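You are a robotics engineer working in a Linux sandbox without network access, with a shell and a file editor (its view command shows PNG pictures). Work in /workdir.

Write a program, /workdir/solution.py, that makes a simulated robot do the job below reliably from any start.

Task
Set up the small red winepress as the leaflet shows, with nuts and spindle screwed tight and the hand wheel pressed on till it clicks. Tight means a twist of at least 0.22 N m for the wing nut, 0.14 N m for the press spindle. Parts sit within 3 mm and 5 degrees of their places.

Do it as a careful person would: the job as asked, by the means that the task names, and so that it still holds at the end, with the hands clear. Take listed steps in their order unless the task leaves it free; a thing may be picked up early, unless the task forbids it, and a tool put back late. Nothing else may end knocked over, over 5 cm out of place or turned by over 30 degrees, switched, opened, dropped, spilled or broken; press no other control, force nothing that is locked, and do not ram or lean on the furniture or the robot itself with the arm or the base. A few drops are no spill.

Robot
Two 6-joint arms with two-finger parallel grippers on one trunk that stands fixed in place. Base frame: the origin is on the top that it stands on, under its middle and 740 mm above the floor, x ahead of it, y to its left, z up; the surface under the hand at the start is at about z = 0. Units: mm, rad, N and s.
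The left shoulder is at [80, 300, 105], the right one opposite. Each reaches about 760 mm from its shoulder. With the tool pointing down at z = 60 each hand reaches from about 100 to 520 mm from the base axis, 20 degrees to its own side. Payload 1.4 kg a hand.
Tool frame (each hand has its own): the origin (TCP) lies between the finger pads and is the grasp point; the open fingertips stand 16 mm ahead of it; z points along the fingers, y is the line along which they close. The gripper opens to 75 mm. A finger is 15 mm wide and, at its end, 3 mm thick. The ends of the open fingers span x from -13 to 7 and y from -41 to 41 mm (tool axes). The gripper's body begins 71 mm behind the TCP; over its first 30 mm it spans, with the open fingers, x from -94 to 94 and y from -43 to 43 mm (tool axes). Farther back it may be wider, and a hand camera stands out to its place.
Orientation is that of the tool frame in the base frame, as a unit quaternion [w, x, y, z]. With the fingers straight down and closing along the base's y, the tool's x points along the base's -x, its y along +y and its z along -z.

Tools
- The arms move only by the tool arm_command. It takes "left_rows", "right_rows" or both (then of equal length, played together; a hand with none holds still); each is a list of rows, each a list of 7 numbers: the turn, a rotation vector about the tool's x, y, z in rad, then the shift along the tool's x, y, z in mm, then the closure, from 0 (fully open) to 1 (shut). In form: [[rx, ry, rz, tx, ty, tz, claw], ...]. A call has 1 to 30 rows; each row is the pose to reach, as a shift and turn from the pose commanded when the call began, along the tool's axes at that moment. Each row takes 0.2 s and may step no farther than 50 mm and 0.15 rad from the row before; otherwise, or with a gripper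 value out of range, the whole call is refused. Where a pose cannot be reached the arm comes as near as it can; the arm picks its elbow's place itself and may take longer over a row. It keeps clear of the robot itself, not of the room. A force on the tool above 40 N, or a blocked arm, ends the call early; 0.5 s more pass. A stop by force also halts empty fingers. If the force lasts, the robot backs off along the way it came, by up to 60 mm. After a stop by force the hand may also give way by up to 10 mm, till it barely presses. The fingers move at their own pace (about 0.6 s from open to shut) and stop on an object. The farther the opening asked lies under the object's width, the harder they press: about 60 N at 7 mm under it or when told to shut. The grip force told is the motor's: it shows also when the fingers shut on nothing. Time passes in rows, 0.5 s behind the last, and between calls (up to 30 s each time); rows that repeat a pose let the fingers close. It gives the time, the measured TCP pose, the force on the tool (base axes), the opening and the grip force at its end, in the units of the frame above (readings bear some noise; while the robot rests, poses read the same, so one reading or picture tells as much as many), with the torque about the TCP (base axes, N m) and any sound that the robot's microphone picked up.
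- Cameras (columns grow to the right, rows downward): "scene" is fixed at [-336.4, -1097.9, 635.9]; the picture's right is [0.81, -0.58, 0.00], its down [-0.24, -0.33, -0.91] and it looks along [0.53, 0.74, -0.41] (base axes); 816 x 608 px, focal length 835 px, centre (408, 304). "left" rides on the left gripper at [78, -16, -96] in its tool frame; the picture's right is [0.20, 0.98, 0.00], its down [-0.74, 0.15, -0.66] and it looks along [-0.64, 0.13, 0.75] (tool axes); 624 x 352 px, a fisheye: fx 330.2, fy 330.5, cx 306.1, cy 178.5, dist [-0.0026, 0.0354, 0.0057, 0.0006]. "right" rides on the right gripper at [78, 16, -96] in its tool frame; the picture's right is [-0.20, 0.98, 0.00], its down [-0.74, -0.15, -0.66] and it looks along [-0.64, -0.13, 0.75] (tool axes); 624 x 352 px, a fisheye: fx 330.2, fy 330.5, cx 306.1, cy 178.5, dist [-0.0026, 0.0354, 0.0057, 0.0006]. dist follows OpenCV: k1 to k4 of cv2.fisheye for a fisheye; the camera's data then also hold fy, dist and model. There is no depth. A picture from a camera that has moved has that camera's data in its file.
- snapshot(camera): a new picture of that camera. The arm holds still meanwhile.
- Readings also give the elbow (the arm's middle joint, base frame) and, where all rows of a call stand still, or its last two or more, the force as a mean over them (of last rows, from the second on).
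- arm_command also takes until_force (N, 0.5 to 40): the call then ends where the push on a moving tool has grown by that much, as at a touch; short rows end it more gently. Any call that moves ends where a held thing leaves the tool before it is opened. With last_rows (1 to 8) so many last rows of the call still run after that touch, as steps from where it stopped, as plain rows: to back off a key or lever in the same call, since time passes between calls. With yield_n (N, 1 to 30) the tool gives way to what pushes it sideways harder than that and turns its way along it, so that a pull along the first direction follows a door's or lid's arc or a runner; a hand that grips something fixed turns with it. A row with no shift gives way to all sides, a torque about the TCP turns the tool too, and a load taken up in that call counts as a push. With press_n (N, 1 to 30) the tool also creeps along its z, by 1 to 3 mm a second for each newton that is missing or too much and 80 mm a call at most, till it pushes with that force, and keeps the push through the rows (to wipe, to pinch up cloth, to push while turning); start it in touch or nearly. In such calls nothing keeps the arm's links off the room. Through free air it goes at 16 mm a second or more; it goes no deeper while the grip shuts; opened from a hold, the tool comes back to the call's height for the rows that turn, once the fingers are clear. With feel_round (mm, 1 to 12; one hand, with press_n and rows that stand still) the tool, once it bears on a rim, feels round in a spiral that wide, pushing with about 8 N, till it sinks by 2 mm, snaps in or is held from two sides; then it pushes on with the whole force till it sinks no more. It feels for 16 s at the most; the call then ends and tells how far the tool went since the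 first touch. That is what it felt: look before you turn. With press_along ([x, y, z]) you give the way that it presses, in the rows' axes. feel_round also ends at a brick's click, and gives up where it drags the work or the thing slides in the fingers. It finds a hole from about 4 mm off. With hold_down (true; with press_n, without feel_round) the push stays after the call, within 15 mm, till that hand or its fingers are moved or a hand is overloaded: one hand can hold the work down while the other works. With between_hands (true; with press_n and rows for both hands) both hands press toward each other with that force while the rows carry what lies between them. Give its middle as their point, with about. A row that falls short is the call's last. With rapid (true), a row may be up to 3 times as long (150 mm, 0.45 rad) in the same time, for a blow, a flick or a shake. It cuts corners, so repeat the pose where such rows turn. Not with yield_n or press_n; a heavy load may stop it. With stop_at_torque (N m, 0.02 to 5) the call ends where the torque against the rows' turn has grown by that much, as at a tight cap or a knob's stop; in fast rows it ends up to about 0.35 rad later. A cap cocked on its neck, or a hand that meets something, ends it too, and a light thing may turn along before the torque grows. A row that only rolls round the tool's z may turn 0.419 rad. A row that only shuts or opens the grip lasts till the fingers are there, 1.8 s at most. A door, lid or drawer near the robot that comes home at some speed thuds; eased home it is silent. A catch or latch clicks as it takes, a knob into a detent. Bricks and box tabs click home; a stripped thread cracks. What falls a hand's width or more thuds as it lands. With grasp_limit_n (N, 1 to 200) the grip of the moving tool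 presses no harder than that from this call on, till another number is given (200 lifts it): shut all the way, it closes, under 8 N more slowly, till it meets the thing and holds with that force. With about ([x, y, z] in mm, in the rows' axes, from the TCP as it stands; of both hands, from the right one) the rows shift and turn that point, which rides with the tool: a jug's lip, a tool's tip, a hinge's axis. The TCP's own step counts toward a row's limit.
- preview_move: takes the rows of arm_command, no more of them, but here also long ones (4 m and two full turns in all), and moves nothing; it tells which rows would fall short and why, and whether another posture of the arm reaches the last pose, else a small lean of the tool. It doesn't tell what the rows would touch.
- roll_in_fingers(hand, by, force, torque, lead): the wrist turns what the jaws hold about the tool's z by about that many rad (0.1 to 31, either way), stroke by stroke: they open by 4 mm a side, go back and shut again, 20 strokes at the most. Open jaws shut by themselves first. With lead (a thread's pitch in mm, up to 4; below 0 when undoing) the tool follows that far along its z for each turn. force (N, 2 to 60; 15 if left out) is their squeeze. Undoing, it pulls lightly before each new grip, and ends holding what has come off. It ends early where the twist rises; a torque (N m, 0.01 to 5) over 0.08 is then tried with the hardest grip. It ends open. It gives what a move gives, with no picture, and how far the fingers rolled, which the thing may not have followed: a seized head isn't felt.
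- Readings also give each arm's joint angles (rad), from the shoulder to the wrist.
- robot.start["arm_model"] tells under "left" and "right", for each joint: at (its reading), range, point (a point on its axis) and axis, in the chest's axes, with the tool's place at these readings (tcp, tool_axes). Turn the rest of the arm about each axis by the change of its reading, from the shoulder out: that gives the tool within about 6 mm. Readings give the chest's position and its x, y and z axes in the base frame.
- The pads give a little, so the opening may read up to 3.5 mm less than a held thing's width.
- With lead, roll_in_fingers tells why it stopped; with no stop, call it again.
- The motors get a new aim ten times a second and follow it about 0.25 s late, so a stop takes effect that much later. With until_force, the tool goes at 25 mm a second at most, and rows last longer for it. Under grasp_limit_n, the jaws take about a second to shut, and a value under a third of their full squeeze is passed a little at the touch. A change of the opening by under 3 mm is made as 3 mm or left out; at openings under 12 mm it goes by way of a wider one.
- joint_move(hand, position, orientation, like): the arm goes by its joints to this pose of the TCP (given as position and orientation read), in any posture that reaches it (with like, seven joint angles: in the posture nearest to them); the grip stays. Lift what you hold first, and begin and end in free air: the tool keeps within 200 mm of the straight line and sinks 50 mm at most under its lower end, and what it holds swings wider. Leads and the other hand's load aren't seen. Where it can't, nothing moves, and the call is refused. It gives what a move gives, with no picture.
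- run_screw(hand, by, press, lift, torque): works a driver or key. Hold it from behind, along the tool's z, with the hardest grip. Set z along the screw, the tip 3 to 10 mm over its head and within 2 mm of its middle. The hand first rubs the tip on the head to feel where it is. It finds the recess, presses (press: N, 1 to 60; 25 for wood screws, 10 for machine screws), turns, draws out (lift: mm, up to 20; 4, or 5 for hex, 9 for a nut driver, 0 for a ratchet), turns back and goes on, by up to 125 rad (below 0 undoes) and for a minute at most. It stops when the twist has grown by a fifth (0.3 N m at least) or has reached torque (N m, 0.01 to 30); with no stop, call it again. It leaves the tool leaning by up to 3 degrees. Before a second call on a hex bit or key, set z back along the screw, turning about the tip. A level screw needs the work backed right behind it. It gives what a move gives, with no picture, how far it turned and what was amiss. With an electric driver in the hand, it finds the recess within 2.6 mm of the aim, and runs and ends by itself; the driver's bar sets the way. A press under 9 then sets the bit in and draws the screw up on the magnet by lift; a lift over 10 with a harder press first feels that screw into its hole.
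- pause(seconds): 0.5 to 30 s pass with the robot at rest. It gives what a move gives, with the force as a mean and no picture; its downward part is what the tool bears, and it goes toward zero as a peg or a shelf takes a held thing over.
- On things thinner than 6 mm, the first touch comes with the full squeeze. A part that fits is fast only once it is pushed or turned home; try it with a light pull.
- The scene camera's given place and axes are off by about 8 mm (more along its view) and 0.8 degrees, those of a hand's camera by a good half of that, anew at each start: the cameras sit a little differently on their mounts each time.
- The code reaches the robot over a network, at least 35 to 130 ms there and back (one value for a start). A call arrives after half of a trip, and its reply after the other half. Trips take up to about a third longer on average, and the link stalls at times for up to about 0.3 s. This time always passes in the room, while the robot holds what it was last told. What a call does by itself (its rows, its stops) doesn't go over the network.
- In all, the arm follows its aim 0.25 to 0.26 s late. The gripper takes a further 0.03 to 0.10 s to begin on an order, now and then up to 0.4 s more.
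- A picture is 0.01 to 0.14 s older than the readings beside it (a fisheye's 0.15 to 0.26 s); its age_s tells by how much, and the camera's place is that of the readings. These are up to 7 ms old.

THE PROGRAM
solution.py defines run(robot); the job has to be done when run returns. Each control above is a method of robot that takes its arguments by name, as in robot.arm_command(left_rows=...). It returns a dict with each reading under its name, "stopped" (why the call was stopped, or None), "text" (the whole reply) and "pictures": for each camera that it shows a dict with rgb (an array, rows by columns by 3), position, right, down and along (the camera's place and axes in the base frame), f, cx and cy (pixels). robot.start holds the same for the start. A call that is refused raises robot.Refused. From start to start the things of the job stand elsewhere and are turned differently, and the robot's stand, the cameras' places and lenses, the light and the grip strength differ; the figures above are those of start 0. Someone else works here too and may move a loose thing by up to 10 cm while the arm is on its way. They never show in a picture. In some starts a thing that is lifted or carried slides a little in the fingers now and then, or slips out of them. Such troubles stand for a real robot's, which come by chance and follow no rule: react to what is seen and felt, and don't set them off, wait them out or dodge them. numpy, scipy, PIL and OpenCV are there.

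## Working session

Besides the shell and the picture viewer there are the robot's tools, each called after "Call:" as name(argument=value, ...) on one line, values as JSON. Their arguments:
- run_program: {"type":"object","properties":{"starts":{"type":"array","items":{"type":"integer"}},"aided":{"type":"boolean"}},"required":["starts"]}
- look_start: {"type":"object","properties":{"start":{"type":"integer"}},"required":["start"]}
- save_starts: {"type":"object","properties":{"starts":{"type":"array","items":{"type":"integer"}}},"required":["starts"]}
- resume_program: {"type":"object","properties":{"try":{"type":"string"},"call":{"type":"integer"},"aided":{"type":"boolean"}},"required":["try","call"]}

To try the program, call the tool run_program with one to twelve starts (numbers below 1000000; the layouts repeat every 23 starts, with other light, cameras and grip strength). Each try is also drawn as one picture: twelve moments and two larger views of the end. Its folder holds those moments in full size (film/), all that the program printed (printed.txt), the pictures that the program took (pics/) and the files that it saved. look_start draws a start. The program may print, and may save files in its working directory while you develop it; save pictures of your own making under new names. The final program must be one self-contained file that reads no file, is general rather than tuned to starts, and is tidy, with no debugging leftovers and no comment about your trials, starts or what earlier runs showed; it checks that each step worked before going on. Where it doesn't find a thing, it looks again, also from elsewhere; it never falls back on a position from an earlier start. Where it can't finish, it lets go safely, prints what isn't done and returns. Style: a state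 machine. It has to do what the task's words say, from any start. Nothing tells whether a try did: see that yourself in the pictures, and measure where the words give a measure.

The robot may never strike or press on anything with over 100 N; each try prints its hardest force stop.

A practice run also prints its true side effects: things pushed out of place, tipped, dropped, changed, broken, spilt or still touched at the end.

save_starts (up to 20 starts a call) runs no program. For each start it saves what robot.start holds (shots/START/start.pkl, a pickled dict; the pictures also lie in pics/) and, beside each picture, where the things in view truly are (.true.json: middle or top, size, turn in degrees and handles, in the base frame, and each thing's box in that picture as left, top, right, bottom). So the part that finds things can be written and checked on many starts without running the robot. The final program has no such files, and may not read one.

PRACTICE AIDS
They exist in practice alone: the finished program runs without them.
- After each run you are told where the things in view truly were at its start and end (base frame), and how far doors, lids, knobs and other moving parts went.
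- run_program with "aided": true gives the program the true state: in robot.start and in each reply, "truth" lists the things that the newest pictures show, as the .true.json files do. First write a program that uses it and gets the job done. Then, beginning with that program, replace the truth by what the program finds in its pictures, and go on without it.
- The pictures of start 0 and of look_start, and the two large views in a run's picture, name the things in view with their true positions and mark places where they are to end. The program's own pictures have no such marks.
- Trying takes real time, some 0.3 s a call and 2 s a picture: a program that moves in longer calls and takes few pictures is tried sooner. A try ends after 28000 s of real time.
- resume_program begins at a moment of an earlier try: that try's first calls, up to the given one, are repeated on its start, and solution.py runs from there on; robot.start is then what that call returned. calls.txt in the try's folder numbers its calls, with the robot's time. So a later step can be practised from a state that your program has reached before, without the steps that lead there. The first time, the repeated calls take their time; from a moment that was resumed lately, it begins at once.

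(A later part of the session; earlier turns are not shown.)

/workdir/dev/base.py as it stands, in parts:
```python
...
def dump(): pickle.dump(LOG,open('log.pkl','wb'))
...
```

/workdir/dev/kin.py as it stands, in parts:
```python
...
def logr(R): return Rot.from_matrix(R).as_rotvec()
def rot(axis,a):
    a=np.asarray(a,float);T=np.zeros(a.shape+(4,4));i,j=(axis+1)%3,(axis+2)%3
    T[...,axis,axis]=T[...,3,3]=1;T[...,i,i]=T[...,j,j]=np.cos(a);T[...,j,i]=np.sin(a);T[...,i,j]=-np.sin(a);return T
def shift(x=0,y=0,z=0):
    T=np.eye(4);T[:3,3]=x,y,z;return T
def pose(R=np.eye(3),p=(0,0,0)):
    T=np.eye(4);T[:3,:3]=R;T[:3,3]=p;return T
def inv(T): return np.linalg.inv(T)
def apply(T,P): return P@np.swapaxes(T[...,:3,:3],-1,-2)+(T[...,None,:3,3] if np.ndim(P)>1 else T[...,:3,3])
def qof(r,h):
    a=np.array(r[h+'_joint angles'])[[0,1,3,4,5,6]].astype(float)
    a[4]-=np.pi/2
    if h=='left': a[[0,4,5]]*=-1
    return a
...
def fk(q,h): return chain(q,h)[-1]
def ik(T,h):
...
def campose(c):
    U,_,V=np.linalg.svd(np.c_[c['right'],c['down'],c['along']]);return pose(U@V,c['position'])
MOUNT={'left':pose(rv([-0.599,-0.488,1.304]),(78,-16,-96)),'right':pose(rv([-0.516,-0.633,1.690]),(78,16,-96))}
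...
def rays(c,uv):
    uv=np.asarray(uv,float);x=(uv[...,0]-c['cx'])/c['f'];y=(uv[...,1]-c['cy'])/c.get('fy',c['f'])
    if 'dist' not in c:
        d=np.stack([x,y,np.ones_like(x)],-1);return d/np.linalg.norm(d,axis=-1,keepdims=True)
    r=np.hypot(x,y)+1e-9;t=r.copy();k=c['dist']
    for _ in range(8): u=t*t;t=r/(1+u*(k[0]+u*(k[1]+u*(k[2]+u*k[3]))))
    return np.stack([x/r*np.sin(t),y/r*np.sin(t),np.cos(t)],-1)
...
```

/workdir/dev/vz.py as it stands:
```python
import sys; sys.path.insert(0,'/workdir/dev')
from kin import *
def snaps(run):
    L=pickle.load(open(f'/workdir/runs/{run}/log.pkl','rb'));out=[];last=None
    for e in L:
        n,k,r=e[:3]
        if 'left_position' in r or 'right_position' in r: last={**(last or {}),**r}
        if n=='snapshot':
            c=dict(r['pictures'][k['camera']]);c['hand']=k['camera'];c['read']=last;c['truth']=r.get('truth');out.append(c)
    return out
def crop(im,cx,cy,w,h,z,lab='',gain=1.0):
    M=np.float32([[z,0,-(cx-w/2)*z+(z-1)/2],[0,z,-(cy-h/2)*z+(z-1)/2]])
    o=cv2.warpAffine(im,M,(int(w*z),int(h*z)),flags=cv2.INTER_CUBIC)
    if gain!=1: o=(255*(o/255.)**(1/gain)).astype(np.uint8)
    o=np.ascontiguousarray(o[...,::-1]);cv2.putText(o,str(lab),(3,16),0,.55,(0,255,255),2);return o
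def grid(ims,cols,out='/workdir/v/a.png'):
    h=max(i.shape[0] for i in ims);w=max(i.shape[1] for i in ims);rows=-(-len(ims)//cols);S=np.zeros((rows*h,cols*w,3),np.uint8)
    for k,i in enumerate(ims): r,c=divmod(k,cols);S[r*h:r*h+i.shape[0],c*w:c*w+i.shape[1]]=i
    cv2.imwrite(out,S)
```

View /workdir/v/a.png

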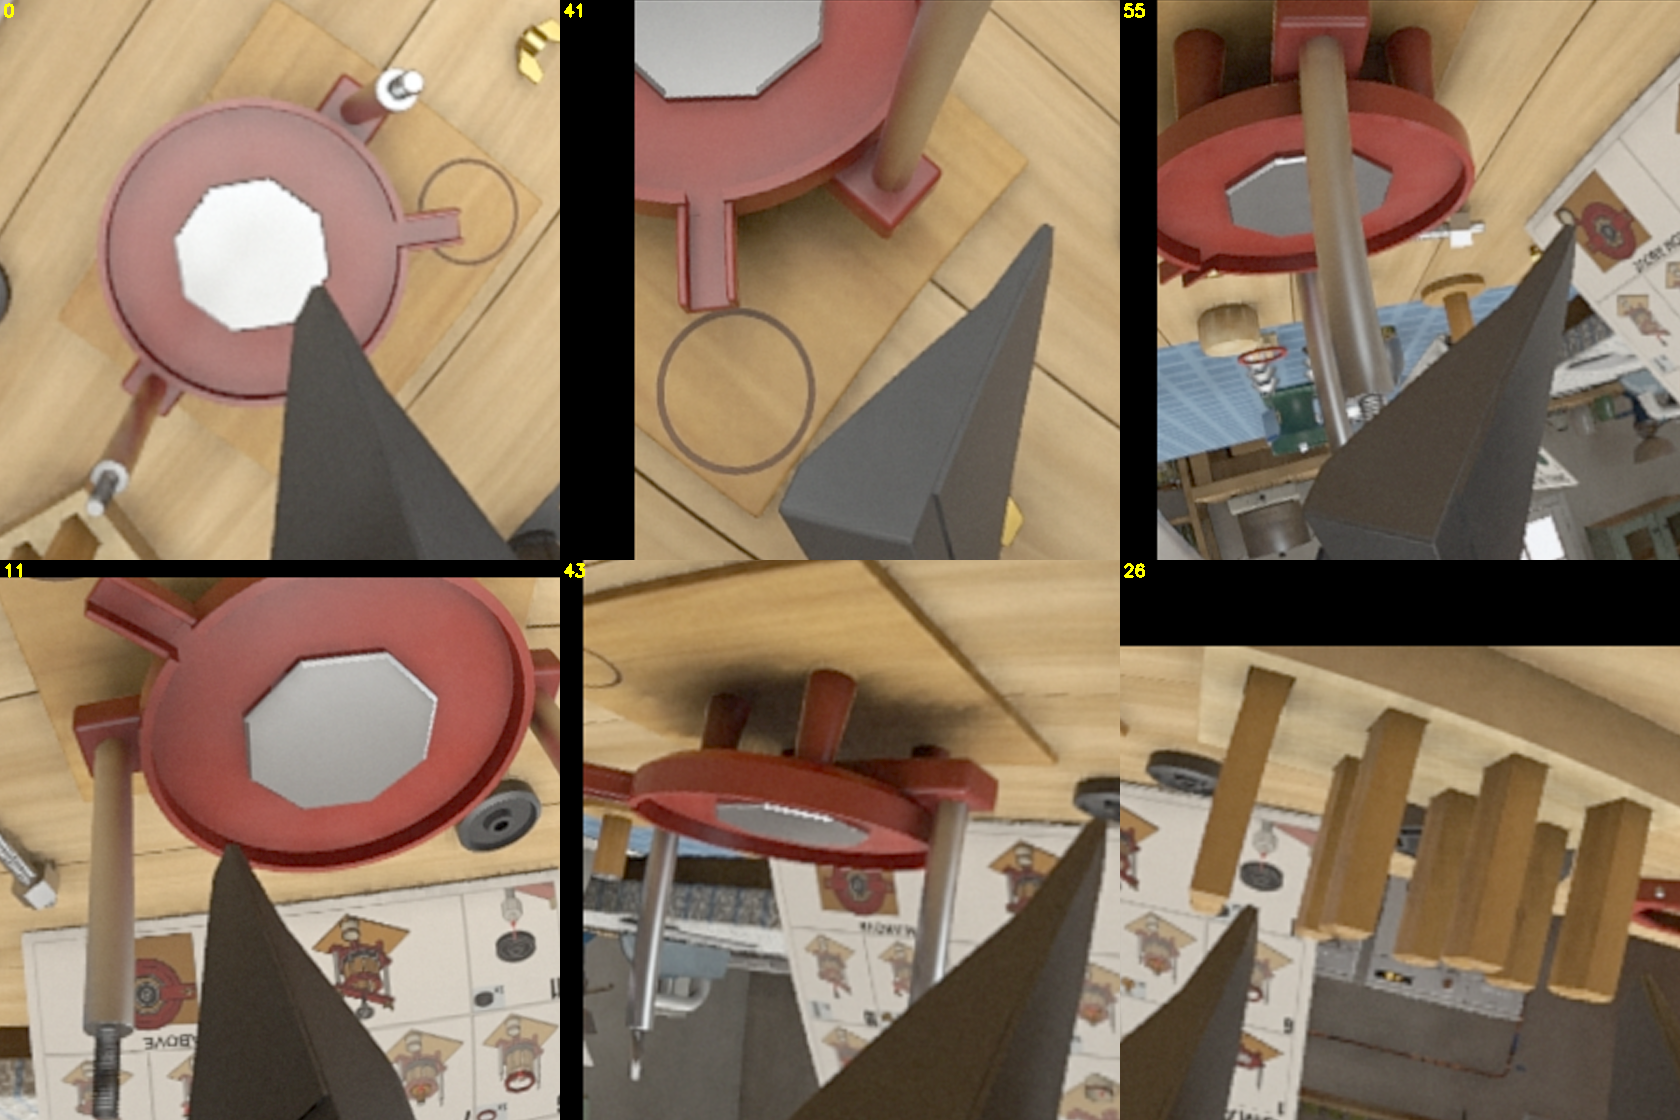

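```bash
cd /workdir; cat > dev/vis.py <<'E'
def unit(v): return v/(np.linalg.norm(v,axis=-1,keepdims=True)+1e-12)
def twist(x):
    x=np.asarray(x,float);T=np.zeros(x.shape[:-1]+(4,4));T[...,3,3]=1;T[...,:3,3]=x[...,:3]
    T[...,:3,:3]=Rot.from_rotvec(x[...,3:].reshape(-1,3)).as_matrix().reshape(x.shape[:-1]+(3,3));return T
def untwist(T): return np.concatenate([T[...,:3,3],logr(T[...,:3,:3].reshape(-1,3,3)).reshape(T.shape[:-2]+(3,))],-1)
def ngon(r,z,n,at=(0,0)):
    a=(np.arange(n)+0.5)*2*np.pi/n;r=r/np.cos(np.pi/n) if n<=8 else r
    return np.c_[at[0]+r*np.cos(a),at[1]+r*np.sin(a),np.full(n,float(z))]
def rect(a,b,z,at=(0,0)): return np.array([(at[0]+i*a,at[1]+j*b,z) for i,j in((1,1),(-1,1),(-1,-1),(1,-1))],float)
class Shape:
    def __init__(s):
        s.tris=np.zeros((0,3,3));s.ends=np.zeros((0,2,3));s.sides=np.zeros((0,2,3));s.sharp=np.zeros(0,bool)
    def edges(s,A,B,n1,n2,sharp):
        s.ends=np.r_[s.ends,np.stack([A,B],1)];s.sides=np.r_[s.sides,np.stack([n1+0*A,n2+0*A],1)];s.sharp=np.r_[s.sharp,sharp|np.zeros(len(A),bool)]
    def loft(s,rings,closed=False,T=np.eye(4),mute=()):
        V=apply(T,np.array(rings,float));nxt=lambda a:np.roll(a,-1,-2)
        if closed: lo,hi=V,np.roll(V,-1,0)
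        else:
            mid=lambda r:r*0+r.mean(0);lo,hi=np.r_[[mid(V[0])],V],np.r_[V,[mid(V[-1])]]
        N=unit(np.cross(nxt(hi)-lo,hi-nxt(lo)))
        t=np.r_[np.stack([lo,nxt(lo),nxt(hi)],2).reshape(-1,3,3),np.stack([lo,nxt(hi),hi],2).reshape(-1,3,3)]
        s.tris=np.r_[s.tris,t[np.linalg.norm(np.cross(t[:,1]-t[:,0],t[:,2]-t[:,0]),axis=1)>1e-6]]
        for k,r in enumerate(V):
            n1,n2=(N[k-1],N[k]) if closed else (N[k],N[k+1])
            if k not in mute: s.edges(r,nxt(r),n1,n2,(n1*n2).sum(1)<0.85)
        for a,b,n in zip(lo,hi,N):
            m=np.roll(n,1,0)
            if np.ptp(n,axis=0).max()>0.05: s.edges(a,b,m,n,(m*n).sum(1)<0.85)
        return s
    def lathe(s,profile,n=24,at=(0,0),**k): return s.loft([ngon(r,z,n,at) for r,z in profile],**k)
    def box(s,a,b,z0,z1,at=(0,0),**k): return s.loft([rect(a,b,z0,at),rect(a,b,z1,at)],**k)
    def mark(s,ring,normal=(0,0,1),T=np.eye(4)):
        r=apply(T,ring);n=T[:3,:3]@np.array(normal,float);s.edges(r,np.roll(r,-1,0),n,n,True);return s
def hidden(P,tris,slack=1.0):
    if not len(tris) or not len(P): return np.zeros(len(P),bool)
    n=np.cross(tris,np.roll(tris,-1,1));h=(n[:,0]*tris[:,2]).sum(1);n,h=n[h<0].astype(np.float32),h[h<0].astype(np.float32)
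    r=np.linalg.norm(P,axis=1,keepdims=True);D=(P*(1-slack/r)).astype(np.float32)
    a,b,c=(D@n[:,k].T for k in range(3))
    return ((np.maximum(np.maximum(a,b),c)<=0)&(a+b+c<h)).any(1)
class Picture:
    def __init__(s,data):
        s.data=data;s.rgb=data['rgb'];s.h,s.w=s.rgb.shape[:2]
        f=cv2.GaussianBlur(s.rgb.astype(np.float32),(0,0),0.6);s.smooth=f
        o=f@np.float32([[.33,.8,.3],[.33,-.8,.3],[.33,0,-.6]])
        s.gx=cv2.Sobel(o,cv2.CV_32F,1,0)/8;s.gy=cv2.Sobel(o,cv2.CV_32F,0,1)/8
        s.level=0.7+0.012*cv2.blur(o[...,0],(9,9));s._maps={}
    def project(s,P): return project(s.data,P)
    def inside(s,uv,m=3): return (uv[...,0]>m)&(uv[...,0]<s.w-1-m)&(uv[...,1]>m)&(uv[...,1]<s.h-1-m)
    def at(s,img,uv,how=cv2.INTER_LINEAR): return cv2.remap(img,uv.astype(np.float32),None,how,borderMode=cv2.BORDER_REPLICATE)
    def maps(s,spread):
        if spread not in s._maps:
            xx,xy,yy=(s.gx*s.gx).sum(2),(s.gx*s.gy).sum(2),(s.gy*s.gy).sum(2);M=[]
            for a in np.arange(8)*np.pi/8:
                c,n=np.cos(a),np.sin(a);d=c*c*xx+2*c*n*xy+n*n*yy
                e=np.maximum(0,np.sqrt(np.abs(d))-2*np.sqrt(np.abs(xx+yy-d)))/s.level;e=(e*e/(e*e+6)).astype(np.float32)
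                e=cv2.GaussianBlur(cv2.dilate(e,np.ones((2*spread-1,)*2)),(0,0),0.6*spread);M.append(e-cv2.blur(e,(31,31)))
            s._maps[spread]=np.array(M)
        return s._maps[spread]
    def score(s,P,B,spread):
        uv=s.project(P);t=s.project(P+B)-uv;k=np.rint(np.arctan2(t[...,1],t[...,0])*8/np.pi+4).astype(int)%8
        u=np.rint(uv).astype(int);return s.maps(spread)[k,u[...,1].clip(0,s.h-1),u[...,0].clip(0,s.w-1)]*s.inside(uv)
def outline(pic,shape,T,others=(),step=4):
    eye=inv(T)[:3,3];front=(shape.sides*(eye-shape.ends[:,:1])).sum(2)>0
    ids=np.flatnonzero((front[:,0]!=front[:,1])|(shape.sharp&front[:,0]));E=apply(T,shape.ends[ids])
    size=np.linalg.norm(unit(E[:,0])-unit(E[:,1]),axis=1)*pic.data['f']/step
    total=np.r_[0,np.cumsum(size)];at=np.arange(0.5,total[-1]);k=np.searchsorted(total,at)-1;t=(at-total[k])/size[k]
    P=E[k,0]+t[:,None]*(E[k,1]-E[k,0]);ok=pic.inside(pic.project(P))&(P[:,2]>10)
    ok[ok]=~hidden(P[ok],apply(T,shape.tris))
    for tris in others: ok[ok]=~hidden(P[ok],tris)
    return ids[k[ok]],t[ok]
class Edges:
    def __init__(s,pic,shape,T,others=(),reach=6,step=4):
        s.pic,s.shape=pic,shape;s.ids,s.t=outline(pic,shape,T,others,step);s.P=s.points(shape);s.n=len(s.P)
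        s.B=unit(shape.ends[s.ids,1]-shape.ends[s.ids,0])
        if not s.n: return
        s.uv=pic.project(apply(T,s.P));tan=unit(pic.project(apply(T,s.P+0.1*s.B))-s.uv);s.N=tan[:,::-1]*[1,-1]
        off=np.arange(-reach,reach+.1,0.5);line=s.uv[:,None]+off[:,None]*s.N[:,None]
        gx,gy=(sum(pic.at(g,line+k*tan[:,None],cv2.INTER_CUBIC) for k in(-1,0,1))/3 for g in(pic.gx,pic.gy))
        along=lambda d:np.linalg.norm(gx*d[:,0,None,None]+gy*d[:,1,None,None],axis=2)
        d=along(s.N);e=np.maximum(0,d-1.5*along(tan))/pic.at(pic.level,line)
        a,b,c=d[:,:-2],d[:,1:-1],d[:,2:];e=e[:,1:-1]*((b>=a)&(b>c))
        pos=off[1:-1]+0.25*(a-c)/np.minimum(a-2*b+c,-1e-6);top=np.argsort(-e,1)[:,:4]
        e=np.take_along_axis(e,top,1);s.found=np.take_along_axis(pos,top,1).clip(-reach,reach)
        s.trust=e*e/(e*e+4)*np.sqrt(e/(e[:,:1]+1e-6))
    def points(s,shape): E=shape.ends[s.ids];return E[:,0]+s.t[:,None]*(E[:,1]-E[:,0])
    def offset(s,T,P=None): return ((s.pic.project(apply(T,s.P if P is None else P))-s.uv)*s.N).sum(-1)
    def pull(s,T,sigma):
        r=s.found-s.offset(T)[:,None];w=s.trust*np.exp(-0.5*(r/sigma)**2);t=w.sum(1)
        return (w*r).sum(1)/(t+1e-9),t/(t+0.15)
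STEP=np.array([.05]*3+[2e-4]*3)
E
cat > dev/shapes0.py <<'E'
D0=dict(r_out=56.5,r_in=37.5,r_h=22,s_in=41,s_out=54,s_w=14,h_out=58,h_in=43,h_h=17,
 t_out=78,t_in=75,t_top=65,t_bot=52,t_floor=55,p_r=36.5,p_top=58,post_y=90,post_r=8,post_z=165,stud_r=4,stud_z=192,lug_w=14,lug_y=104,lug_z0=38,lug_z1=52,
 sp_w=8,sp_l=110,sp_z=62,c_d=122,c_r=27,b_z=4,b_x0=-120,b_x1=70,b_y0=-120,b_y1=105,
 y_l=105,y_w=14,y_h=14,y_hole=5,y_c=6.5,y_post=90,st_a=6,st_b=13,st_h=90,st_c=2,st_ch=4,
 k_r=25.5,k_in=22.5,k_h=40,k_r0=23,pl_r=36.5,pl_h=10,pl_s=13,pl_t=66,pa_r=29,pa_t=25,pa_h=36,pa_m=28,pa_b=26,
 w_r=25,w_in=21,w_h=8,w_f=4,w_hub=8,w_top=14,w_hole=4.2,bl_a=27,bl_b=27,bl_h=36,bl_r=7,rk_a=42,rk_b=85,rk_h=25,rk_x=28.75,rk_y=43)
def shapes(D):
    d=type('D',(),D);S={}
    s=Shape().lathe([(d.r_out,0),(d.r_out,d.r_h),(d.r_in,d.r_h),(d.r_in,0)],8,closed=True)
    for k in range(8): s.mark(rect((d.s_out-d.s_in)/2,d.s_w,d.r_h,((d.s_out+d.s_in)/2,0)),T=rot(2,k*np.pi/4))
    S['ring']=s
    S['hoop']=Shape().lathe([(d.h_out,0),(d.h_out,d.h_h),(d.h_in,d.h_h),(d.h_in,d.h_h-3),(55,d.h_h-3),(55,0)],8,closed=True,mute=(3,4,5))
    s=Shape().lathe([(d.t_out,d.t_bot),(d.t_out,d.t_top),(d.t_in,d.t_top),(d.t_in,d.t_floor)],48).lathe([(d.p_r,d.t_floor),(d.p_r,d.p_top)],8)
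    s.box(d.lug_w,d.lug_y,d.lug_z0,d.lug_z1)
    for y in(-d.post_y,d.post_y): s.lathe([(d.post_r,d.lug_z1),(d.post_r,d.post_z),(d.stud_r,d.post_z),(d.stud_r,d.stud_z)],20,(0,y))
    a=rot(2,np.radians(-135));s.box((d.sp_l-78)/2,d.sp_w,d.t_bot,d.sp_z,((d.sp_l+78)/2,0),T=a)
    s.box((d.b_x1-d.b_x0)/2,(d.b_y1-d.b_y0)/2,0,d.b_z,((d.b_x1+d.b_x0)/2,(d.b_y1+d.b_y0)/2))
    s.mark(ngon(d.c_r-1,d.b_z,32,(d.c_d,0)),T=a).mark(ngon(d.c_r+1,d.b_z,32,(d.c_d,0)),T=a)
    S['press']=s
    s=Shape().box(d.y_l,d.y_w,0,d.y_h).mark(ngon(d.y_c,d.y_h,16))
    for x in(-d.y_post,d.y_post): s.mark(ngon(d.y_hole,d.y_h,16,(x,0)))
    S['yoke']=s
    S['stave']=Shape().loft([rect(d.st_a-d.st_c,d.st_b-d.st_c,0),rect(d.st_a,d.st_b,d.st_ch),rect(d.st_a,d.st_b,d.st_h-d.st_ch),rect(d.st_a-d.st_c,d.st_b-d.st_c,d.st_h)])
    S['beaker']=Shape().lathe([(d.k_r0,0),(d.k_r,d.k_h),(d.k_in,d.k_h),(d.k_in-2,4)],32,mute=(3,))
    S['plunger']=Shape().lathe([(d.pl_r,0),(d.pl_r,d.pl_h),(d.pl_s,d.pl_h),(d.pl_s,d.pl_t)],32)
    S['parcel']=Shape().lathe([(d.pa_b,0),(d.pa_r,8),(d.pa_r,d.pa_m),(d.pa_t,d.pa_h)],24)
    S['wheel']=Shape().lathe([(d.w_r,0),(d.w_r,d.w_h),(d.w_in,d.w_h),(d.w_in,d.w_f),(d.w_hub,d.w_f),(d.w_hub,d.w_top),(d.w_hole,d.w_top),(d.w_hole,0)],32,closed=True,mute=(7,))
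    S['block']=Shape().box(d.bl_a,d.bl_b,0,d.bl_h).mark(ngon(d.bl_r,d.bl_h,16))
    S['rack']=Shape().box(d.rk_a,d.rk_b,0,d.rk_h)
    return S
def finger_tris(opening,grow=0):
    s=Shape()
    for k in(1,-1):
        w=opening/2
        s.loft([rect(32,14+grow,-75,(-32,k*(w+14))),rect(32,14+grow,-55,(-32,k*(w+14))),rect(5,2.5+grow,17+grow,(0,k*(w+2)))])
    return s.box(45,55,-100,-68,(-44,0))
def draw(pic,items,z=2,gain=1.3,box=None):
    x0,y0,w,h=box or (0,0,pic.w,pic.h)
    im=crop(pic.rgb,x0+w/2,y0+h/2,w,h,z,'',gain)
    for i,(sh,T) in enumerate(items):
        ids,t=outline(pic,sh,T,[apply(U,o.tris) for j,(o,U) in enumerate(items) if j!=i],step=4/z)
        E=sh.ends[ids];uv=(pic.project(apply(T,E[:,0]+t[:,None]*(E[:,1]-E[:,0])))-[x0,y0]+.5)*z-.5
        for u,v in uv: cv2.circle(im,(int(round(u)),int(round(v))),1 if z>3 else 0,(0,255,0),-1);cv2.circle(im,(int(round(u))+1,int(round(v))),0,(0,255,0),-1)
    return im
E
cat > dev/env.py <<'E'
import sys; sys.path.insert(0,'/workdir/dev')
for f in ('kin','vz','vis','shapes0'): exec(open(f'/workdir/dev/{f}.py').read().replace('from kin import *',''))
def flat(x,y,yaw,z=0): return shift(x,y,z)@rot(2,np.radians(yaw))
E
cat > dev/t1.py <<'E'
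exec(open('/workdir/dev/env.py').read())
P=snaps('005_start1')[16:]+snaps('004_start1')[8:]
S=shapes(D0)
W=[('press',flat(340,243,0)),('ring',flat(488,545,-90)),('hoop',flat(539,709,-86)),('yoke',flat(120,477,-154)),('beaker',flat(139,94,0)),('parcel',flat(284,-93,0)),('plunger',flat(525,-130,0)),('wheel',flat(480,368,0)),('rack',flat(325.6,520.5,-19))]
W+=[('stave',flat(x,y,-109,6)) for x,y in[(320,591),(305,550),(291,510),(277,469),(374,572),(360,531),(346,491),(332,450)]]
F=finger_tris(75);out=[];ims=[]
for i,c in enumerate(P):
    t0=time.time();pic=Picture(c);C=campose(c);Ci=inv(C);ft=apply(inv(MOUNT['left']),F.tris)
    for rng,st,sp in((7,0.7,3),(1.4,0.35,2)):
        A=[];B=[]
        for n,T in W:
            e=Edges(pic,S[n],Ci@T,[ft]+[apply(Ci@U,S[m].tris) for m,U in W if U is not T],step=7)
            if e.n: A.append(apply(Ci@T,e.P));B.append(e.B@(Ci@T)[:3,:3].T)
        if not A: break
        A=np.concatenate(A);B=np.concatenate(B)
        g=np.radians(np.arange(-rng,rng+.01,st));G=np.stack(np.meshgrid(g,g,g[::2]),-1).reshape(-1,3);R=Rot.from_rotvec(G).as_matrix().astype(np.float32)
        sc=pic.score(A.astype(np.float32)@R.transpose(0,2,1),B.astype(np.float32)@R.transpose(0,2,1),sp).mean(1);k=sc.argmax()
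        Ci=pose(R[k])@Ci
    print(i,len(A),np.degrees(logr(inv(C@Ci)[:3,:3])),sc.max().round(2),round(time.time()-t0,1))
    out.append(inv(Ci));ims.append(draw(pic,[(S[n],Ci@T) for n,T in W]+[(F,inv(MOUNT['left']))],1))
pickle.dump((W,out),open('/workdir/dev/t1.pkl','wb'))
grid([ims[i] for i in(0,1,4,9,11,15,20,25,27,39,42,43)],3)
E
python3 dev/t1.py | awk '{printf "%s | ", $0} NR%3==0{print ""}'
```

```text
0 729 [-0.158  2.178 -1.446] 0.28 0.7 | 1 679 [-1.637 -0.589  0.189] 0.29 0.4 | 2 557 [-2.594 -0.363 -0.015] 0.37 0.3 | 
3 835 [-1.867 -0.101 -0.957] 0.27 0.5 | 4 556 [-1.424  0.106 -0.208] 0.38 0.3 | 5 426 [-1.604 -0.639 -0.283] 0.39 0.3 | 
6 295 [-2.291  0.154 -0.603] 0.32 0.2 | 7 270 [-2.568 -1.43  -0.424] 0.48 0.2 | 8 391 [-1.323 -0.52   0.25 ] 0.41 0.2 | 
9 455 [-1.641 -1.657  0.269] 0.32 0.3 | 10 642 [-2.091 -1.937 -0.673] 0.23 0.5 | 11 635 [-1.18  -1.018  0.149] 0.35 0.5 | 
12 507 [-2.7   -1.93  -0.099] 0.35 0.4 | 13 290 [-1.952 -3.048  0.861] 0.28 0.2 | 14 125 [-0.468 -3.194  0.334] 0.44 0.1 | 
15 463 [0.776 1.491 1.946] 0.3 0.3 | 16 463 [0.776 1.491 1.947] 0.3 0.3 | 17 463 [0.777 1.49  1.947] 0.3 0.3 | 
18 279 [2.478 1.993 3.744] 0.22 0.3 | 19 575 [1.271 1.62  0.41 ] 0.24 0.5 | 20 432 [0.046 2.153 0.13 ] 0.35 0.3 | 
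21 334 [-0.222  1.611  2.225] 0.29 0.3 | 22 228 [0.425 1.121 0.394] 0.27 0.2 | 23 430 [0.662 2.002 1.033] 0.21 0.3 | 
24 367 [-0.263  0.784 -1.833] 0.23 0.3 | 25 376 [2.698 3.793 0.792] 0.23 0.2 | 26 442 [-1.265  1.69  -1.551] 0.21 0.3 | 
27 763 [-2.396 -1.372 -1.345] 0.22 0.6 | 28 531 [ 1.396  3.94  -2.278] 0.27 0.3 | 29 121 [2.297 1.433 0.516] 0.43 0.1 | 
30 157 [1.707 2.099 0.392] 0.3 0.1 | 31 163 [ 3.856 -0.258 -1.215] 0.31 0.1 | 32 181 [ 1.172 -0.121  2.635] 0.3 0.2 | 
33 82 [2.989 1.24  0.256] 0.43 0.1 | 34 77 [ 2.648 -0.144 -1.549] 0.26 0.1 | 35 173 [0.901 1.267 0.183] 0.3 0.2 | 
36 208 [2.636 4.201 1.826] 0.22 0.2 | 37 90 [ 1.844  2.109 -0.777] 0.49 0.1 | 38 346 [-0.317 -0.09   1.754] 0.23 0.3 | 
39 283 [-1.239  1.26  -2.789] 0.26 0.2 | 40 85 [-0.893  1.243 -0.773] 0.47 0.1 | 41 327 [-1.483  0.587  0.168] 0.34 0.2 | 
42 777 [-0.036  2.056 -1.078] 0.25 0.6 | 43 513 [ 1.617  3.124 -0.606] 0.18 0.3 | 44 535 [4.88  4.289 1.418] 0.14 0.3 | 
45 60 [ 2.802  1.322 -0.902] 0.45 0.1 | 46 65 [ 0.37   0.129 -1.25 ] 0.51 0.1 | 
```

View /workdir/v/a.png

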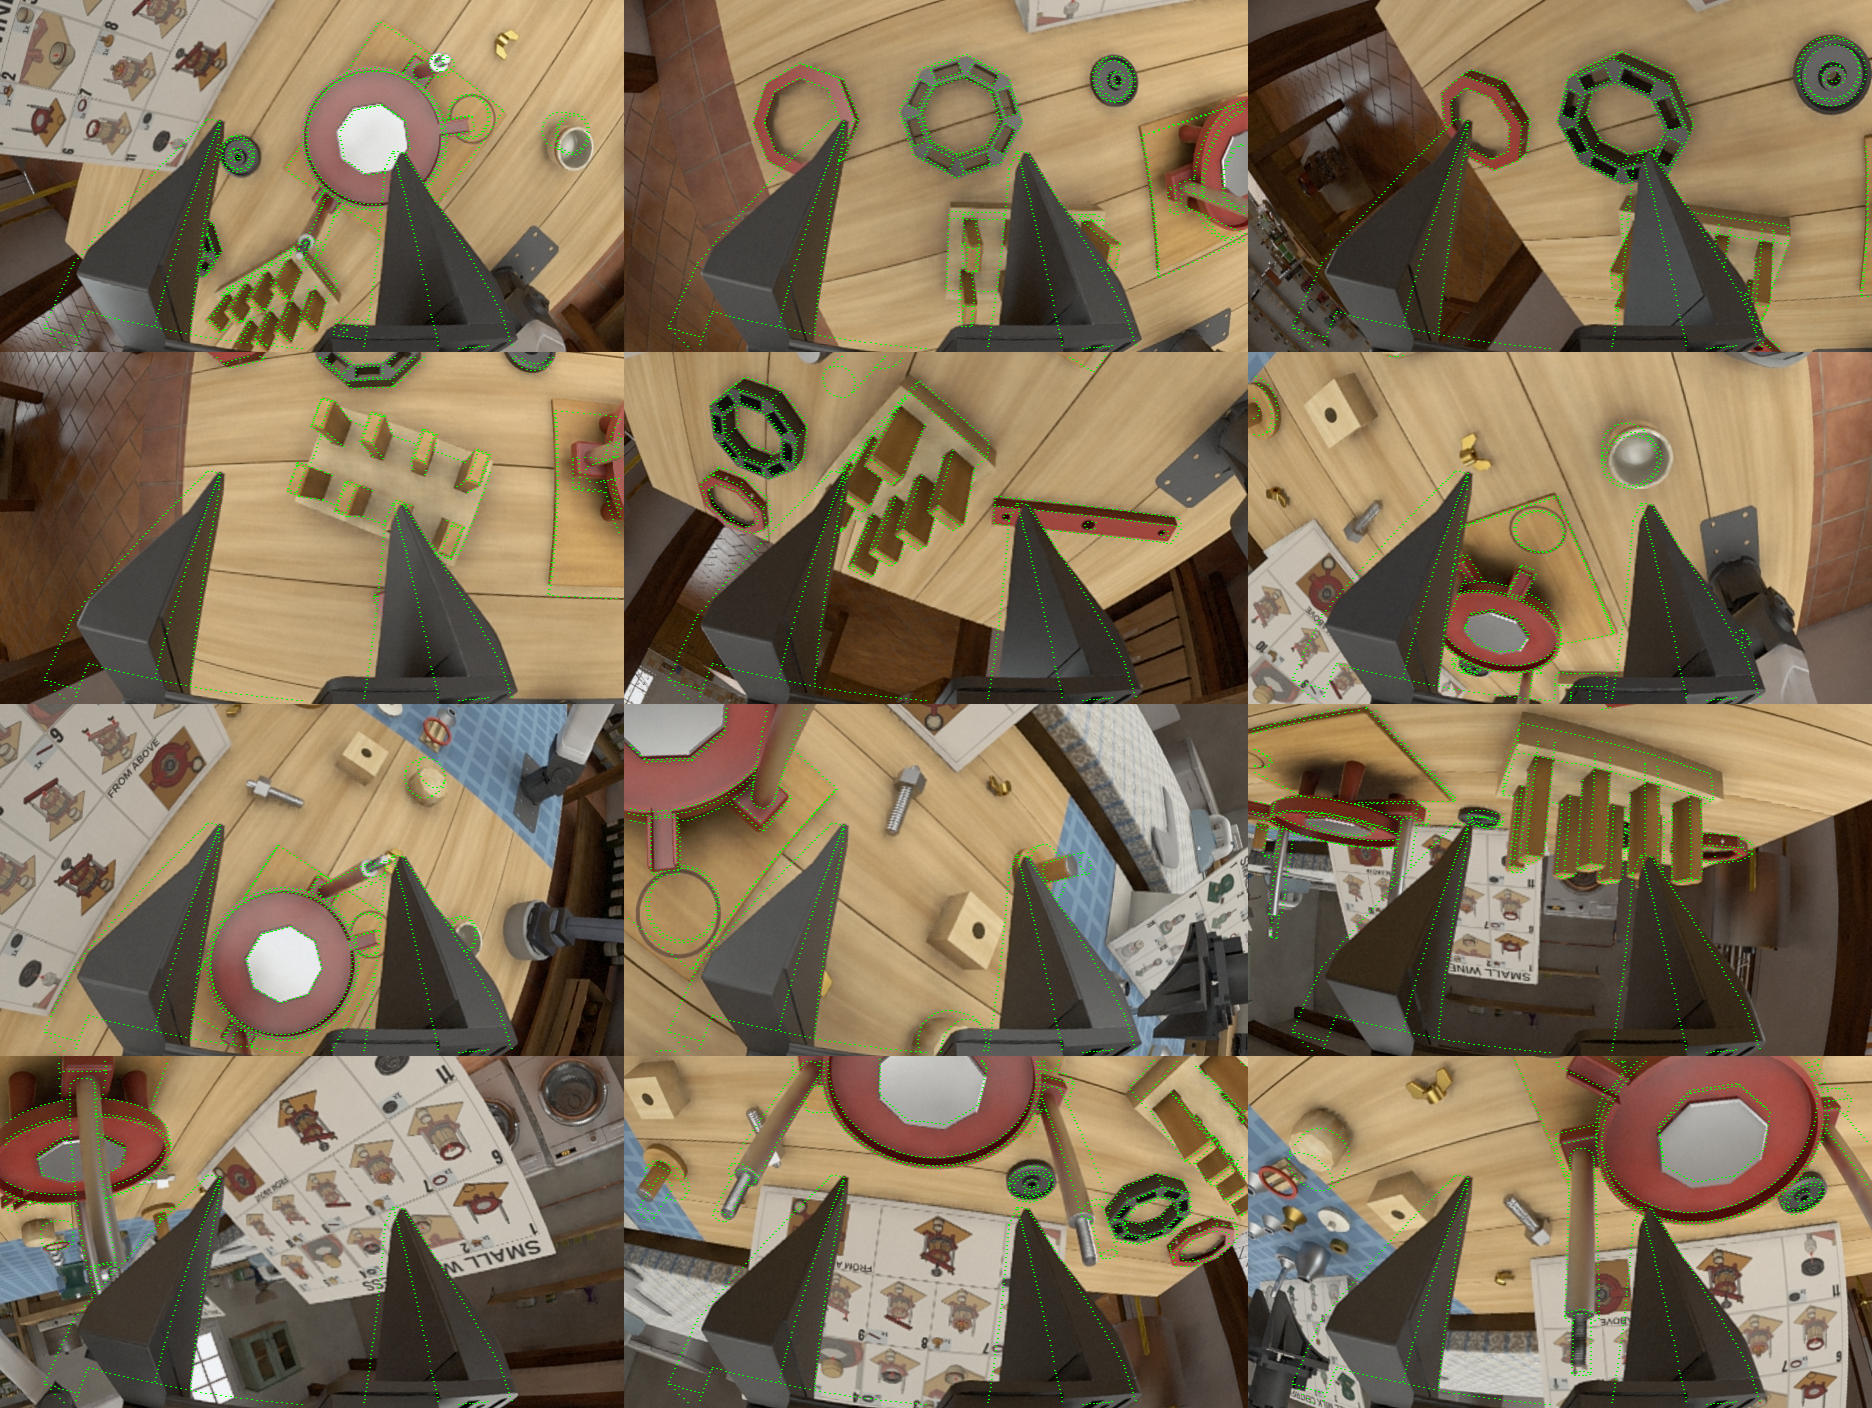

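```bash
cd /workdir; cat > dev/ba.py <<'E'
def sift(pic,ft):
    g=cv2.cvtColor(pic.rgb,cv2.COLOR_RGB2GRAY);g=cv2.createCLAHE(2.0,(6,4)).apply(g)
    k,d=cv2.SIFT_create(1500,contrastThreshold=0.02).detectAndCompute(g,None);uv=np.array([p.pt for p in k])-0.25
    r=rays(pic.data,uv);ok=~hidden(r*300,ft);d=np.sqrt(d/d.sum(1,keepdims=True));return r[ok],d[ok]
def match(a,b):
    s=a[1]@b[1].T;j=s.argmax(1);i=np.arange(len(j));top=np.sort(s,1)[:,-2:]
    ok=(s.argmax(0)[j]==i)&(1-top[:,1]<0.6*(1-top[:,0]))&(top[:,1]>0.85);return a[0][ok],b[0][j[ok]]
def epi(A,B,a,b):
    a=a@np.swapaxes(A[...,:3,:3],-1,-2);b=b@np.swapaxes(B[...,:3,:3],-1,-2);t=(B[...,:3,3]-A[...,:3,3])[...,None,:]
    ta,tb=np.cross(t,a),np.cross(t,b);return 330*(ta*b).sum(-1)/np.sqrt((ta*ta+tb*tb).sum(-1)+1e-9)
DT=twist(np.r_[np.zeros((1,6)),np.diag(STEP)])
def bundle(pics,C,W,D,fixed,occl,known,pairs=(),sched=((10,4),(6,2),(4,1.2),(3,0.8)),free_cam=True,shapes=shapes,sdW=None,sdD=2.0):
    keys=[k for k in D if k not in fixed];nc,no=len(pics),len(W);n=6*(nc+no)+len(keys);D0=dict(D);W0=[T for _,T in W];C0=list(C);D=dict(D);W=list(W);C=list(C)
    for reach,sg in sched:
        S=shapes(D);S1={k:shapes({**D,k:D[k]+0.05}) for k in keys}
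        dep={m:[i for i,k in enumerate(keys) if S1[k][m].ends.shape==S[m].ends.shape and np.abs(S1[k][m].ends-S[m].ends).max()>1e-6] for m in S}
        M=[]
        for i,pic in enumerate(pics):
            Ci=inv(C[i]);tr=[apply(Ci@T,S[m].tris) for m,T in W]
            for j,(m,T) in enumerate(W):
                e=Edges(pic,S[m],Ci@T,[occl[i]]+tr[:j]+tr[j+1:],reach)
                if e.n>5: M.append((i,j,e,e.P.copy(),np.array([(e.points(S1[keys[k]][m])-e.P)/0.05 for k in dep[m]]).reshape(-1,e.n,3)))
        base=np.array([D[k] for k in keys]);x=base*0
        for it in range(6):
            H=np.zeros((n,n));g=np.zeros(n);rr=[];ww=[];re=[]
            def add(idx,J,r,w): H[np.ix_(idx,idx)]+=(J*w)@J.T;g[idx]+=(J*w)@r
            for i,j,e,P0,dP in M:
                m,T=W[j];e.P=P0+np.tensordot(x[dep[m]],dP,1);X=inv(C[i])@T;r,w=e.pull(X,sg);o=e.offset(X)
                J=np.r_[(e.offset(inv(DT[1:])@X)-o)/STEP[:,None],(e.offset(X@DT[1:])-o)/STEP[:,None],(e.offset(X,e.P+0.05*dP)-o).reshape(-1,e.n)/0.05]
                add(np.r_[6*i+np.arange(6),6*(nc+j)+np.arange(6),6*(nc+no)+np.array(dep[m],int)],J,r,w/sg**2);rr.append(r);ww.append(w)
            for i,j,a,b in pairs:
                r=epi(C[i],C[j],a,b);J=np.r_[(epi(C[i]@DT[1:],C[j],a,b)-r)/STEP[:,None],(epi(C[i],C[j]@DT[1:],a,b)-r)/STEP[:,None]]
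                w=1/(1+(r/sg)**2)**2;add(np.r_[6*i+np.arange(6),6*j+np.arange(6)],J,-r,w/sg**2);re.append(r)
            for i in range(nc): add(6*i+np.arange(6),np.eye(6),-untwist(inv(C0[i])@C[i]),1/np.array([10]*3+[.05]*3)**2*(1 if free_cam else 1e8))
            for j in range(no):
                sd=np.array([.1,.1,.01,1e-5,1e-5,.003] if j in known else [10,10,.01,1e-5,1e-5,.2])
                if sdW and j in sdW: sd=np.array(sdW[j])
                add(6*(nc+j)+np.arange(6),np.eye(6),-untwist(inv(W0[j])@W[j][1]),1/sd**2)
            add(6*(nc+no)+np.arange(len(keys)),np.eye(len(keys)),np.array([D0[k] for k in keys])-base-x,np.full(len(keys),1/sdD**2))
            d=np.linalg.solve(H,g)*1.5
            C=[C[i]@twist(d[6*i:6*i+6]) for i in range(nc)];W=[(m,T@twist(d[6*(nc+j):6*(nc+j)+6])) for j,(m,T) in enumerate(W)];x=x+d[6*(nc+no):]
        D.update(zip(keys,base+x));rr=np.concatenate(rr);ww=np.concatenate(ww)
        print(sg,'w',ww.mean().round(2),'rms',np.sqrt((ww*rr**2).sum()/ww.sum()).round(3),'epi',np.median(np.abs(np.concatenate(re))).round(3) if re else '')
    cov=np.linalg.inv(H);return C,W,D,[cov[6*i:6*i+6,6*i:6*i+6] for i in range(nc)]
E
cat > dev/t2.py <<'E'
exec(open('/workdir/dev/env.py').read());exec(open('/workdir/dev/ba.py').read())
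P=snaps('005_start1')[16:]+snaps('004_start1')[8:]
W,C=pickle.load(open('/workdir/dev/t1.pkl','rb'))
keep=[i for i in range(len(P)) if i not in(16,17,44)];P=[P[i] for i in keep];C=[C[i] for i in keep]
pics=[Picture(c) for c in P];ft=apply(inv(MOUNT['left']),finger_tris(75).tris)
t=time.time();Fs=[sift(p,ft) for p in pics];print(time.time()-t,np.mean([len(f[0]) for f in Fs]));pairs=[]
for i in range(len(P)):
    for j in range(i):
        a,b=match(Fs[i],Fs[j])
        if len(a)>8:
            ok=np.abs(epi(C[i],C[j],a,b))<25
            if ok.sum()>8: pairs.append((i,j,a[ok],b[ok]))
print(len(pairs),sum(len(p[2]) for p in pairs),time.time()-t)
D=dict(D0,w_r=27,w_in=23,rk_a=47,rk_b=90,c_d=127,stud_z=198)
W.append(('block',flat(385,-55,-10)))
C,W,D,cov=bundle(pics,C,W,D,('r_h','h_h','y_h','st_h','k_h','pl_t','pa_h'),[ft]*len(P),set(range(1,8))|set(range(9,17)),pairs,sched=((12,6),(10,4),(8,3),(6,2),(4,1.2),(3,0.8),(3,0.6)))
print({k:round(float(v),1) for k,v in D.items()});print([(m,*T[:2,3].round(1).tolist(),round(float(np.degrees(np.arctan2(T[1,0],T[0,0]))),1)) for m,T in W])
pickle.dump((keep,C,W,D,cov,pairs),open('/workdir/dev/t2.pkl','wb'))
E
time python3 dev/t2.py
cat > dev/t3.py <<'E'
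exec(open('/workdir/dev/env.py').read())
from scipy.optimize import least_squares
P=snaps('005_start1')[16:]+snaps('004_start1')[8:]
keep,C,W,D,cov,pairs=pickle.load(open('/workdir/dev/t2.pkl','rb'));P=[P[i] for i in keep];C=np.array(C)
Q=np.array([qof(c['read'],'left') for c in P]);R=np.array([campose(c) for c in P]);X=inv(fk(Q,'left'))@R;print(untwist(X).mean(0),untwist(X).std(0))
X0=twist(untwist(X).mean(0));Q2=ik(R@inv(X0),'left');Q3=ik(C@inv(X0),'left')
for i in np.argsort(Q[:,0]): print(i,Q[i].round(2),np.degrees(Q3[i]-Q2[i]).round(1),np.sqrt(np.diag(cov[i]))[:3].max().round(1),((C[i]@inv(X0))[:3,3]-(R[i]@inv(X0))[:3,3]).round(0))
E
python3 dev/t3.py
```

```text
2.565403699874878 1332.409090909091
475 20311 11.309767007827759
6 w 0.81 rms 2.262 epi 0.53
4 w 0.82 rms 1.422 epi 0.321
3 w 0.81 rms 1.026 epi 0.259
2 w 0.79 rms 0.727 epi 0.25
1.2 w 0.75 rms 0.564 epi 0.251
0.8 w 0.72 rms 0.491 epi 0.259
0.6 w 0.67 rms 0.432 epi 0.262
{'r_out': 56.5, 'r_in': 38.0, 'r_h': 22.0, 's_in': 37.9, 's_out': 56.6, 's_w': 13.1, 'h_out': 57.8, 'h_in': 42.8, 'h_h': 17.0, 't_out': 75.5, 't_in': 75.3, 't_top': 64.6, 't_bot': 50.4, 't_floor': 64.5, 'p_r': 35.5, 'p_top': 58.0, 'post_y': 89.9, 'post_r': 7.4, 'post_z': 167.2, 'stud_r': 3.8, 'stud_z': 192.4, 'lug_w': 15.2, 'lug_y': 103.1, 'lug_z0': 33.0, 'lug_z1': 48.4, 'sp_w': 7.7, 'sp_l': 107.4, 'sp_z': 61.2, 'c_d': 126.4, 'c_r': 29.5, 'b_z': 6.5, 'b_x0': -123.6, 'b_x1': 69.7, 'b_y0': -123.4, 'b_y1': 107.3, 'y_l': 105.0, 'y_w': 13.9, 'y_h': 14.0, 'y_hole': 4.8, 'y_c': 8.0, 'y_post': 90.2, 'st_a': 6.0, 'st_b': 13.0, 'st_h': 90.0, 'st_c': -0.1, 'st_ch': 2.6, 'k_r': 26.0, 'k_in': 26.0, 'k_h': 40.0, 'k_r0': 23.7, 'pl_r': 36.0, 'pl_h': 11.2, 'pl_s': 13.7, 'pl_t': 66.0, 'pa_r': 29.1, 'pa_t': 25.2, 'pa_h': 36.0, 'pa_m': 29.0, 'pa_b': 27.2, 'w_r':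 28.4, 'w_in': 28.9, 'w_h': 11.4, 'w_f': 11.5, 'w_hub': 7.4, 'w_top': 11.2, 'w_hole': 7.3, 'bl_a': 26.8, 'bl_b': 26.9, 'bl_h': 34.1, 'bl_r': 8.0, 'rk_a': 53.9, 'rk_b': 85.7, 'rk_h': 25.7, 'rk_x': 28.8, 'rk_y': 43.0}
[('press', 352.9, 240.0, -0.1), ('ring', 488.0, 545.4, -89.8), ('hoop', 539.3, 709.5, -86.5), ('yoke', 119.8, 477.0, -153.6), ('beaker', 139.1, 94.0, -0.0), ('parcel', 283.9, -92.9, -0.0), ('plunger', 525.1, -130.4, 0.0), ('wheel', 480.1, 367.8, 0.0), ('rack', 325.6, 520.7, -19.3), ('stave', 319.7, 590.9, -109.2), ('stave', 305.3, 550.3, -109.2), ('stave', 291.1, 509.8, -109.3), ('stave', 277.0, 469.2, -109.2), ('stave', 374.2, 571.7, -109.1), ('stave', 359.9, 531.1, -109.0), ('stave', 345.8, 490.6, -109.1), ('stave', 331.6, 450.0, -109.1), ('block', 392.9, -60.6, -0.0)]
[ 78.23  -15.964 -96.686  -0.599  -0.488   1.303] [0.818 0.862 0.449 0.001 0.001 0.001]
21 [-1.32  0.25  1.78  0.83 -0.87 -1.71] [0.6 1.  0.4 0.2 0.2 0.4] 0.1 [ 2.  4. -9.]
31 [-1.31 -0.05  1.99  0.71 -0.37  0.06] [0.2 0.2 1.3 0.2 0.4 0.1] 0.2 [-2.  6. -9.]
16 [-1.28  0.09  1.9   0.92 -0.6   1.86] [ 0.9 -0.1  1.1  0.7  0.6  0.7] 0.2 [ 2.  9. -7.]
28 [-1.23  0.04  2.24 -0.05 -0.69 -1.58] [ 0.8  0.6  0.6 -0.   0.9  1.4] 0.1 [ 2.  4. -9.]
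23 [-1.22  0.09  2.09  0.59 -1.05  1.46] [ 0.6 -0.9  1.7 -0.6  1.1  1.8] 0.1 [ 1.  6. -6.]
34 [-1.19  0.27  1.9   0.21 -0.66 -0.97] [ 0.6  0.8  0.7 -0.3  0.7  1. ] 0.1 [  2.   4. -11.]
27 [-1.09  0.54  1.18  1.17 -0.6   1.31] [0.6 0.2 0.9 0.6 0.8 0.2] 0.3 [ 0.  6. -8.]
17 [-1.09  0.22  1.67  1.15 -0.33 -1.42] [ 0.1  1.  -0.2  0.8 -0.  -0.4] 0.1 [-1.  2. -5.]
15 [-0.95 -0.13  1.7   1.42  0.06 -1.91] [ 0.2  1.1 -0.9  1.3  0.  -0.2] 0.2 [ 0.  1. -1.]
32 [-0.92  0.39  1.43  1.    0.3   1.8 ] [0.6 0.3 0.5 1.3 0.6 0.4] 0.3 [-2.  7. -7.]
36 [-0.87  0.87  0.8   1.29 -1.03 -1.47] [ 0.4  1.6 -1.1  0.6  0.1  0.2] 0.2 [ 3.  2. -8.]
30 [-0.79  0.56  1.22  1.21  0.51 -1.2 ] [ 0.6  1.3 -1.6  1.8 -0.1 -0.1] 0.3 [ 4.  3. -3.]
29 [-0.76  0.02  1.93  0.61  0.25 -0.31] [-0.   0.3  0.   1.2  0.3 -0.1] 0.1 [-4.  2. -3.]
35 [-0.72  0.48  1.39  0.62  0.08  0.59] [0.2 0.3 0.3 1.  0.8 0.2] 0.1 [-4.  3. -6.]
42 [-0.66  0.54  1.18  0.9  -0.04 -0.04] [-0.1  0.7 -0.4  1.8 -0.1 -0.1] 0.2 [-5.  3. -5.]
19 [-0.63 -0.29  1.83  1.27  0.43 -1.04] [ 0.2  1.  -1.5  1.8  0.1 -0.4] 0.2 [0. 1. 2.]
41 [-0.55 -0.04  1.74  1.18 -0.01 -0.04] [ 0.2  0.2 -0.2  0.8  0.6 -0.7] 0.1 [-3.  0. -0.]
43 [-0.42  0.59  1.1   0.91  0.    0.01] [-0.   0.7 -0.8  1.2  0.7 -0.3] 0.2 [-3. -2. -3.]
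33 [-0.42  0.8   0.55  1.22  0.65 -1.67] [  0.3   9.3 -18.3  10.8   0.6   0.2] 0.4 [ 3.  1. -1.]
20 [-0.37  0.41  0.85  1.33  0.3  -1.91] [ 0.3  3.1 -5.3  3.8  0.7  0.1] 0.3 [ 2. -0.  0.]
26 [-0.37 -0.32  1.6   1.29 -0.1  -1.25] [ 0.2  1.  -0.7  0.6  0.7 -0.3] 0.2 [ 1. -2. -1.]
24 [-0.23  0.21  1.18  1.38 -0.56  1.82] [ 0.2  0.6 -1.1  1.4  1.4 -0.4] 0.2 [-1. -2. -3.]
40 [-0.18 -0.01  1.53  1.36 -0.02 -0.09] [ 0.2  0.6 -0.9  0.7  1.1 -0.7] 0.1 [ 0. -3.  1.]
39 [-0.16  0.02  1.43  1.24 -0.02 -0.06] [ 0.   0.5 -0.7  0.8  1.1 -0.6] 0.1 [-1. -3.  0.]
38 [-0.12 -0.04  1.43  1.04 -0.02 -0.02] [ 0.1  0.4 -0.5  0.8  1.1 -0.4] 0.3 [-1. -3. -1.]
0 [ 0.06 -0.1   1.4   1.43  0.27 -1.89] [ 0.8  1.6 -2.3  1.8  1.2 -0.1] 0.2 [3. 2. 3.]
18 [ 0.21  0.04  1.62  1.32  0.9  -1.87] [ 0.5  2.1 -3.   2.6  1.   0.2] 0.2 [5. 3. 6.]
2 [ 0.33  0.07  1.42  1.36 -0.1   0.15] [ 0.2  0.6 -1.   1.   1.9 -0.8] 0.1 [ 1. -5.  0.]
4 [ 0.37  0.51  1.08  1.12 -0.3  -1.92] [ 0.6  1.6 -2.8  2.2  2.  -0.5] 0.3 [ 2.  1. -0.]
11 [ 0.4  -0.2   1.79  1.34 -0.18 -1.32] [ 0.8  1.  -1.3  0.7  2.2 -0.3] 0.2 [ 3. -2.  2.]
7 [ 0.48  0.57  1.3   0.55 -0.32 -0.61] [ 0.2  0.8 -1.1  1.2  1.9 -1. ] 0.2 [ 3. -3. -3.]
37 [ 0.5  -0.03  1.77  0.93  0.66  1.56] [ 0.9  0.1  0.4  0.6  2.3 -0.3] 0.1 [-3. -2. -1.]
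22 [ 0.54 -0.05  1.72  1.22  1.08 -1.68] [ 0.7  1.6 -2.2  1.9  1.5 -0.1] 0.2 [3. 5. 7.]
3 [0.73 0.33 1.22 1.32 0.12 1.6 ] [ 0.5  0.3 -0.3  1.   2.5 -0.6] 0.1 [ 1. -5. -3.]
5 [ 0.77  0.82  0.58  1.06  0.2  -1.82] [ 0.4  4.8 -8.8  5.2  2.1 -1.1] 0.4 [ 3.  1. -2.]
13 [ 0.79  0.07  1.94  1.42 -0.39  1.  ] [ 0.6  0.  -0.  -0.1  3.2  0. ] 0.6 [ 3. -6. -5.]
1 [ 0.79  0.6   0.82  1.4   0.41 -1.87] [ 0.6  2.7 -4.3  2.9  2.3 -0.5] 0.3 [3. 2. 2.]
12 [ 1.02 -0.18  1.66  1.35  0.09  0.49] [ 0.5  0.6 -0.5  0.9  2.7 -0.9] 0.2 [ 4. -5. -1.]
6 [1.06 0.5  1.41 0.62 0.4  1.38] [ 0.4  0.6  0.7  0.1  3.  -1.4] 0.2 [  3.  -7. -10.]
8 [ 1.1   1.04  0.75  0.81  0.96 -1.91] [ 0.3  2.7 -3.7  1.8  2.2 -1.9] 0.3 [ 0.  4. -2.]
9 [ 1.13 -0.34  2.    0.87  0.41 -1.84] [ 0.6  1.4 -0.8  0.8  2.6 -1. ] 0.2 [3. 0. 0.]
25 [ 1.33 -0.3   2.16  1.16  0.69  1.52] [ 0.5  0.5  1.   0.3  3.3 -0.3] 0.1 [ 5. -7. -2.]
10 [ 1.42 -0.01  1.99  1.17  0.86  1.54] [ 0.5  0.5  1.1  0.1  3.3 -0.4] 0.1 [ 5. -5. -1.]
14 [ 1.56 -0.12  1.96  1.33  0.24 -1.03] [ 1.   1.9 -0.4  0.5  3.8  0.5] 0.4 [6. 2. 1.]
real	0m30.886s
user	0m51.888s
sys	0m3.009s
```

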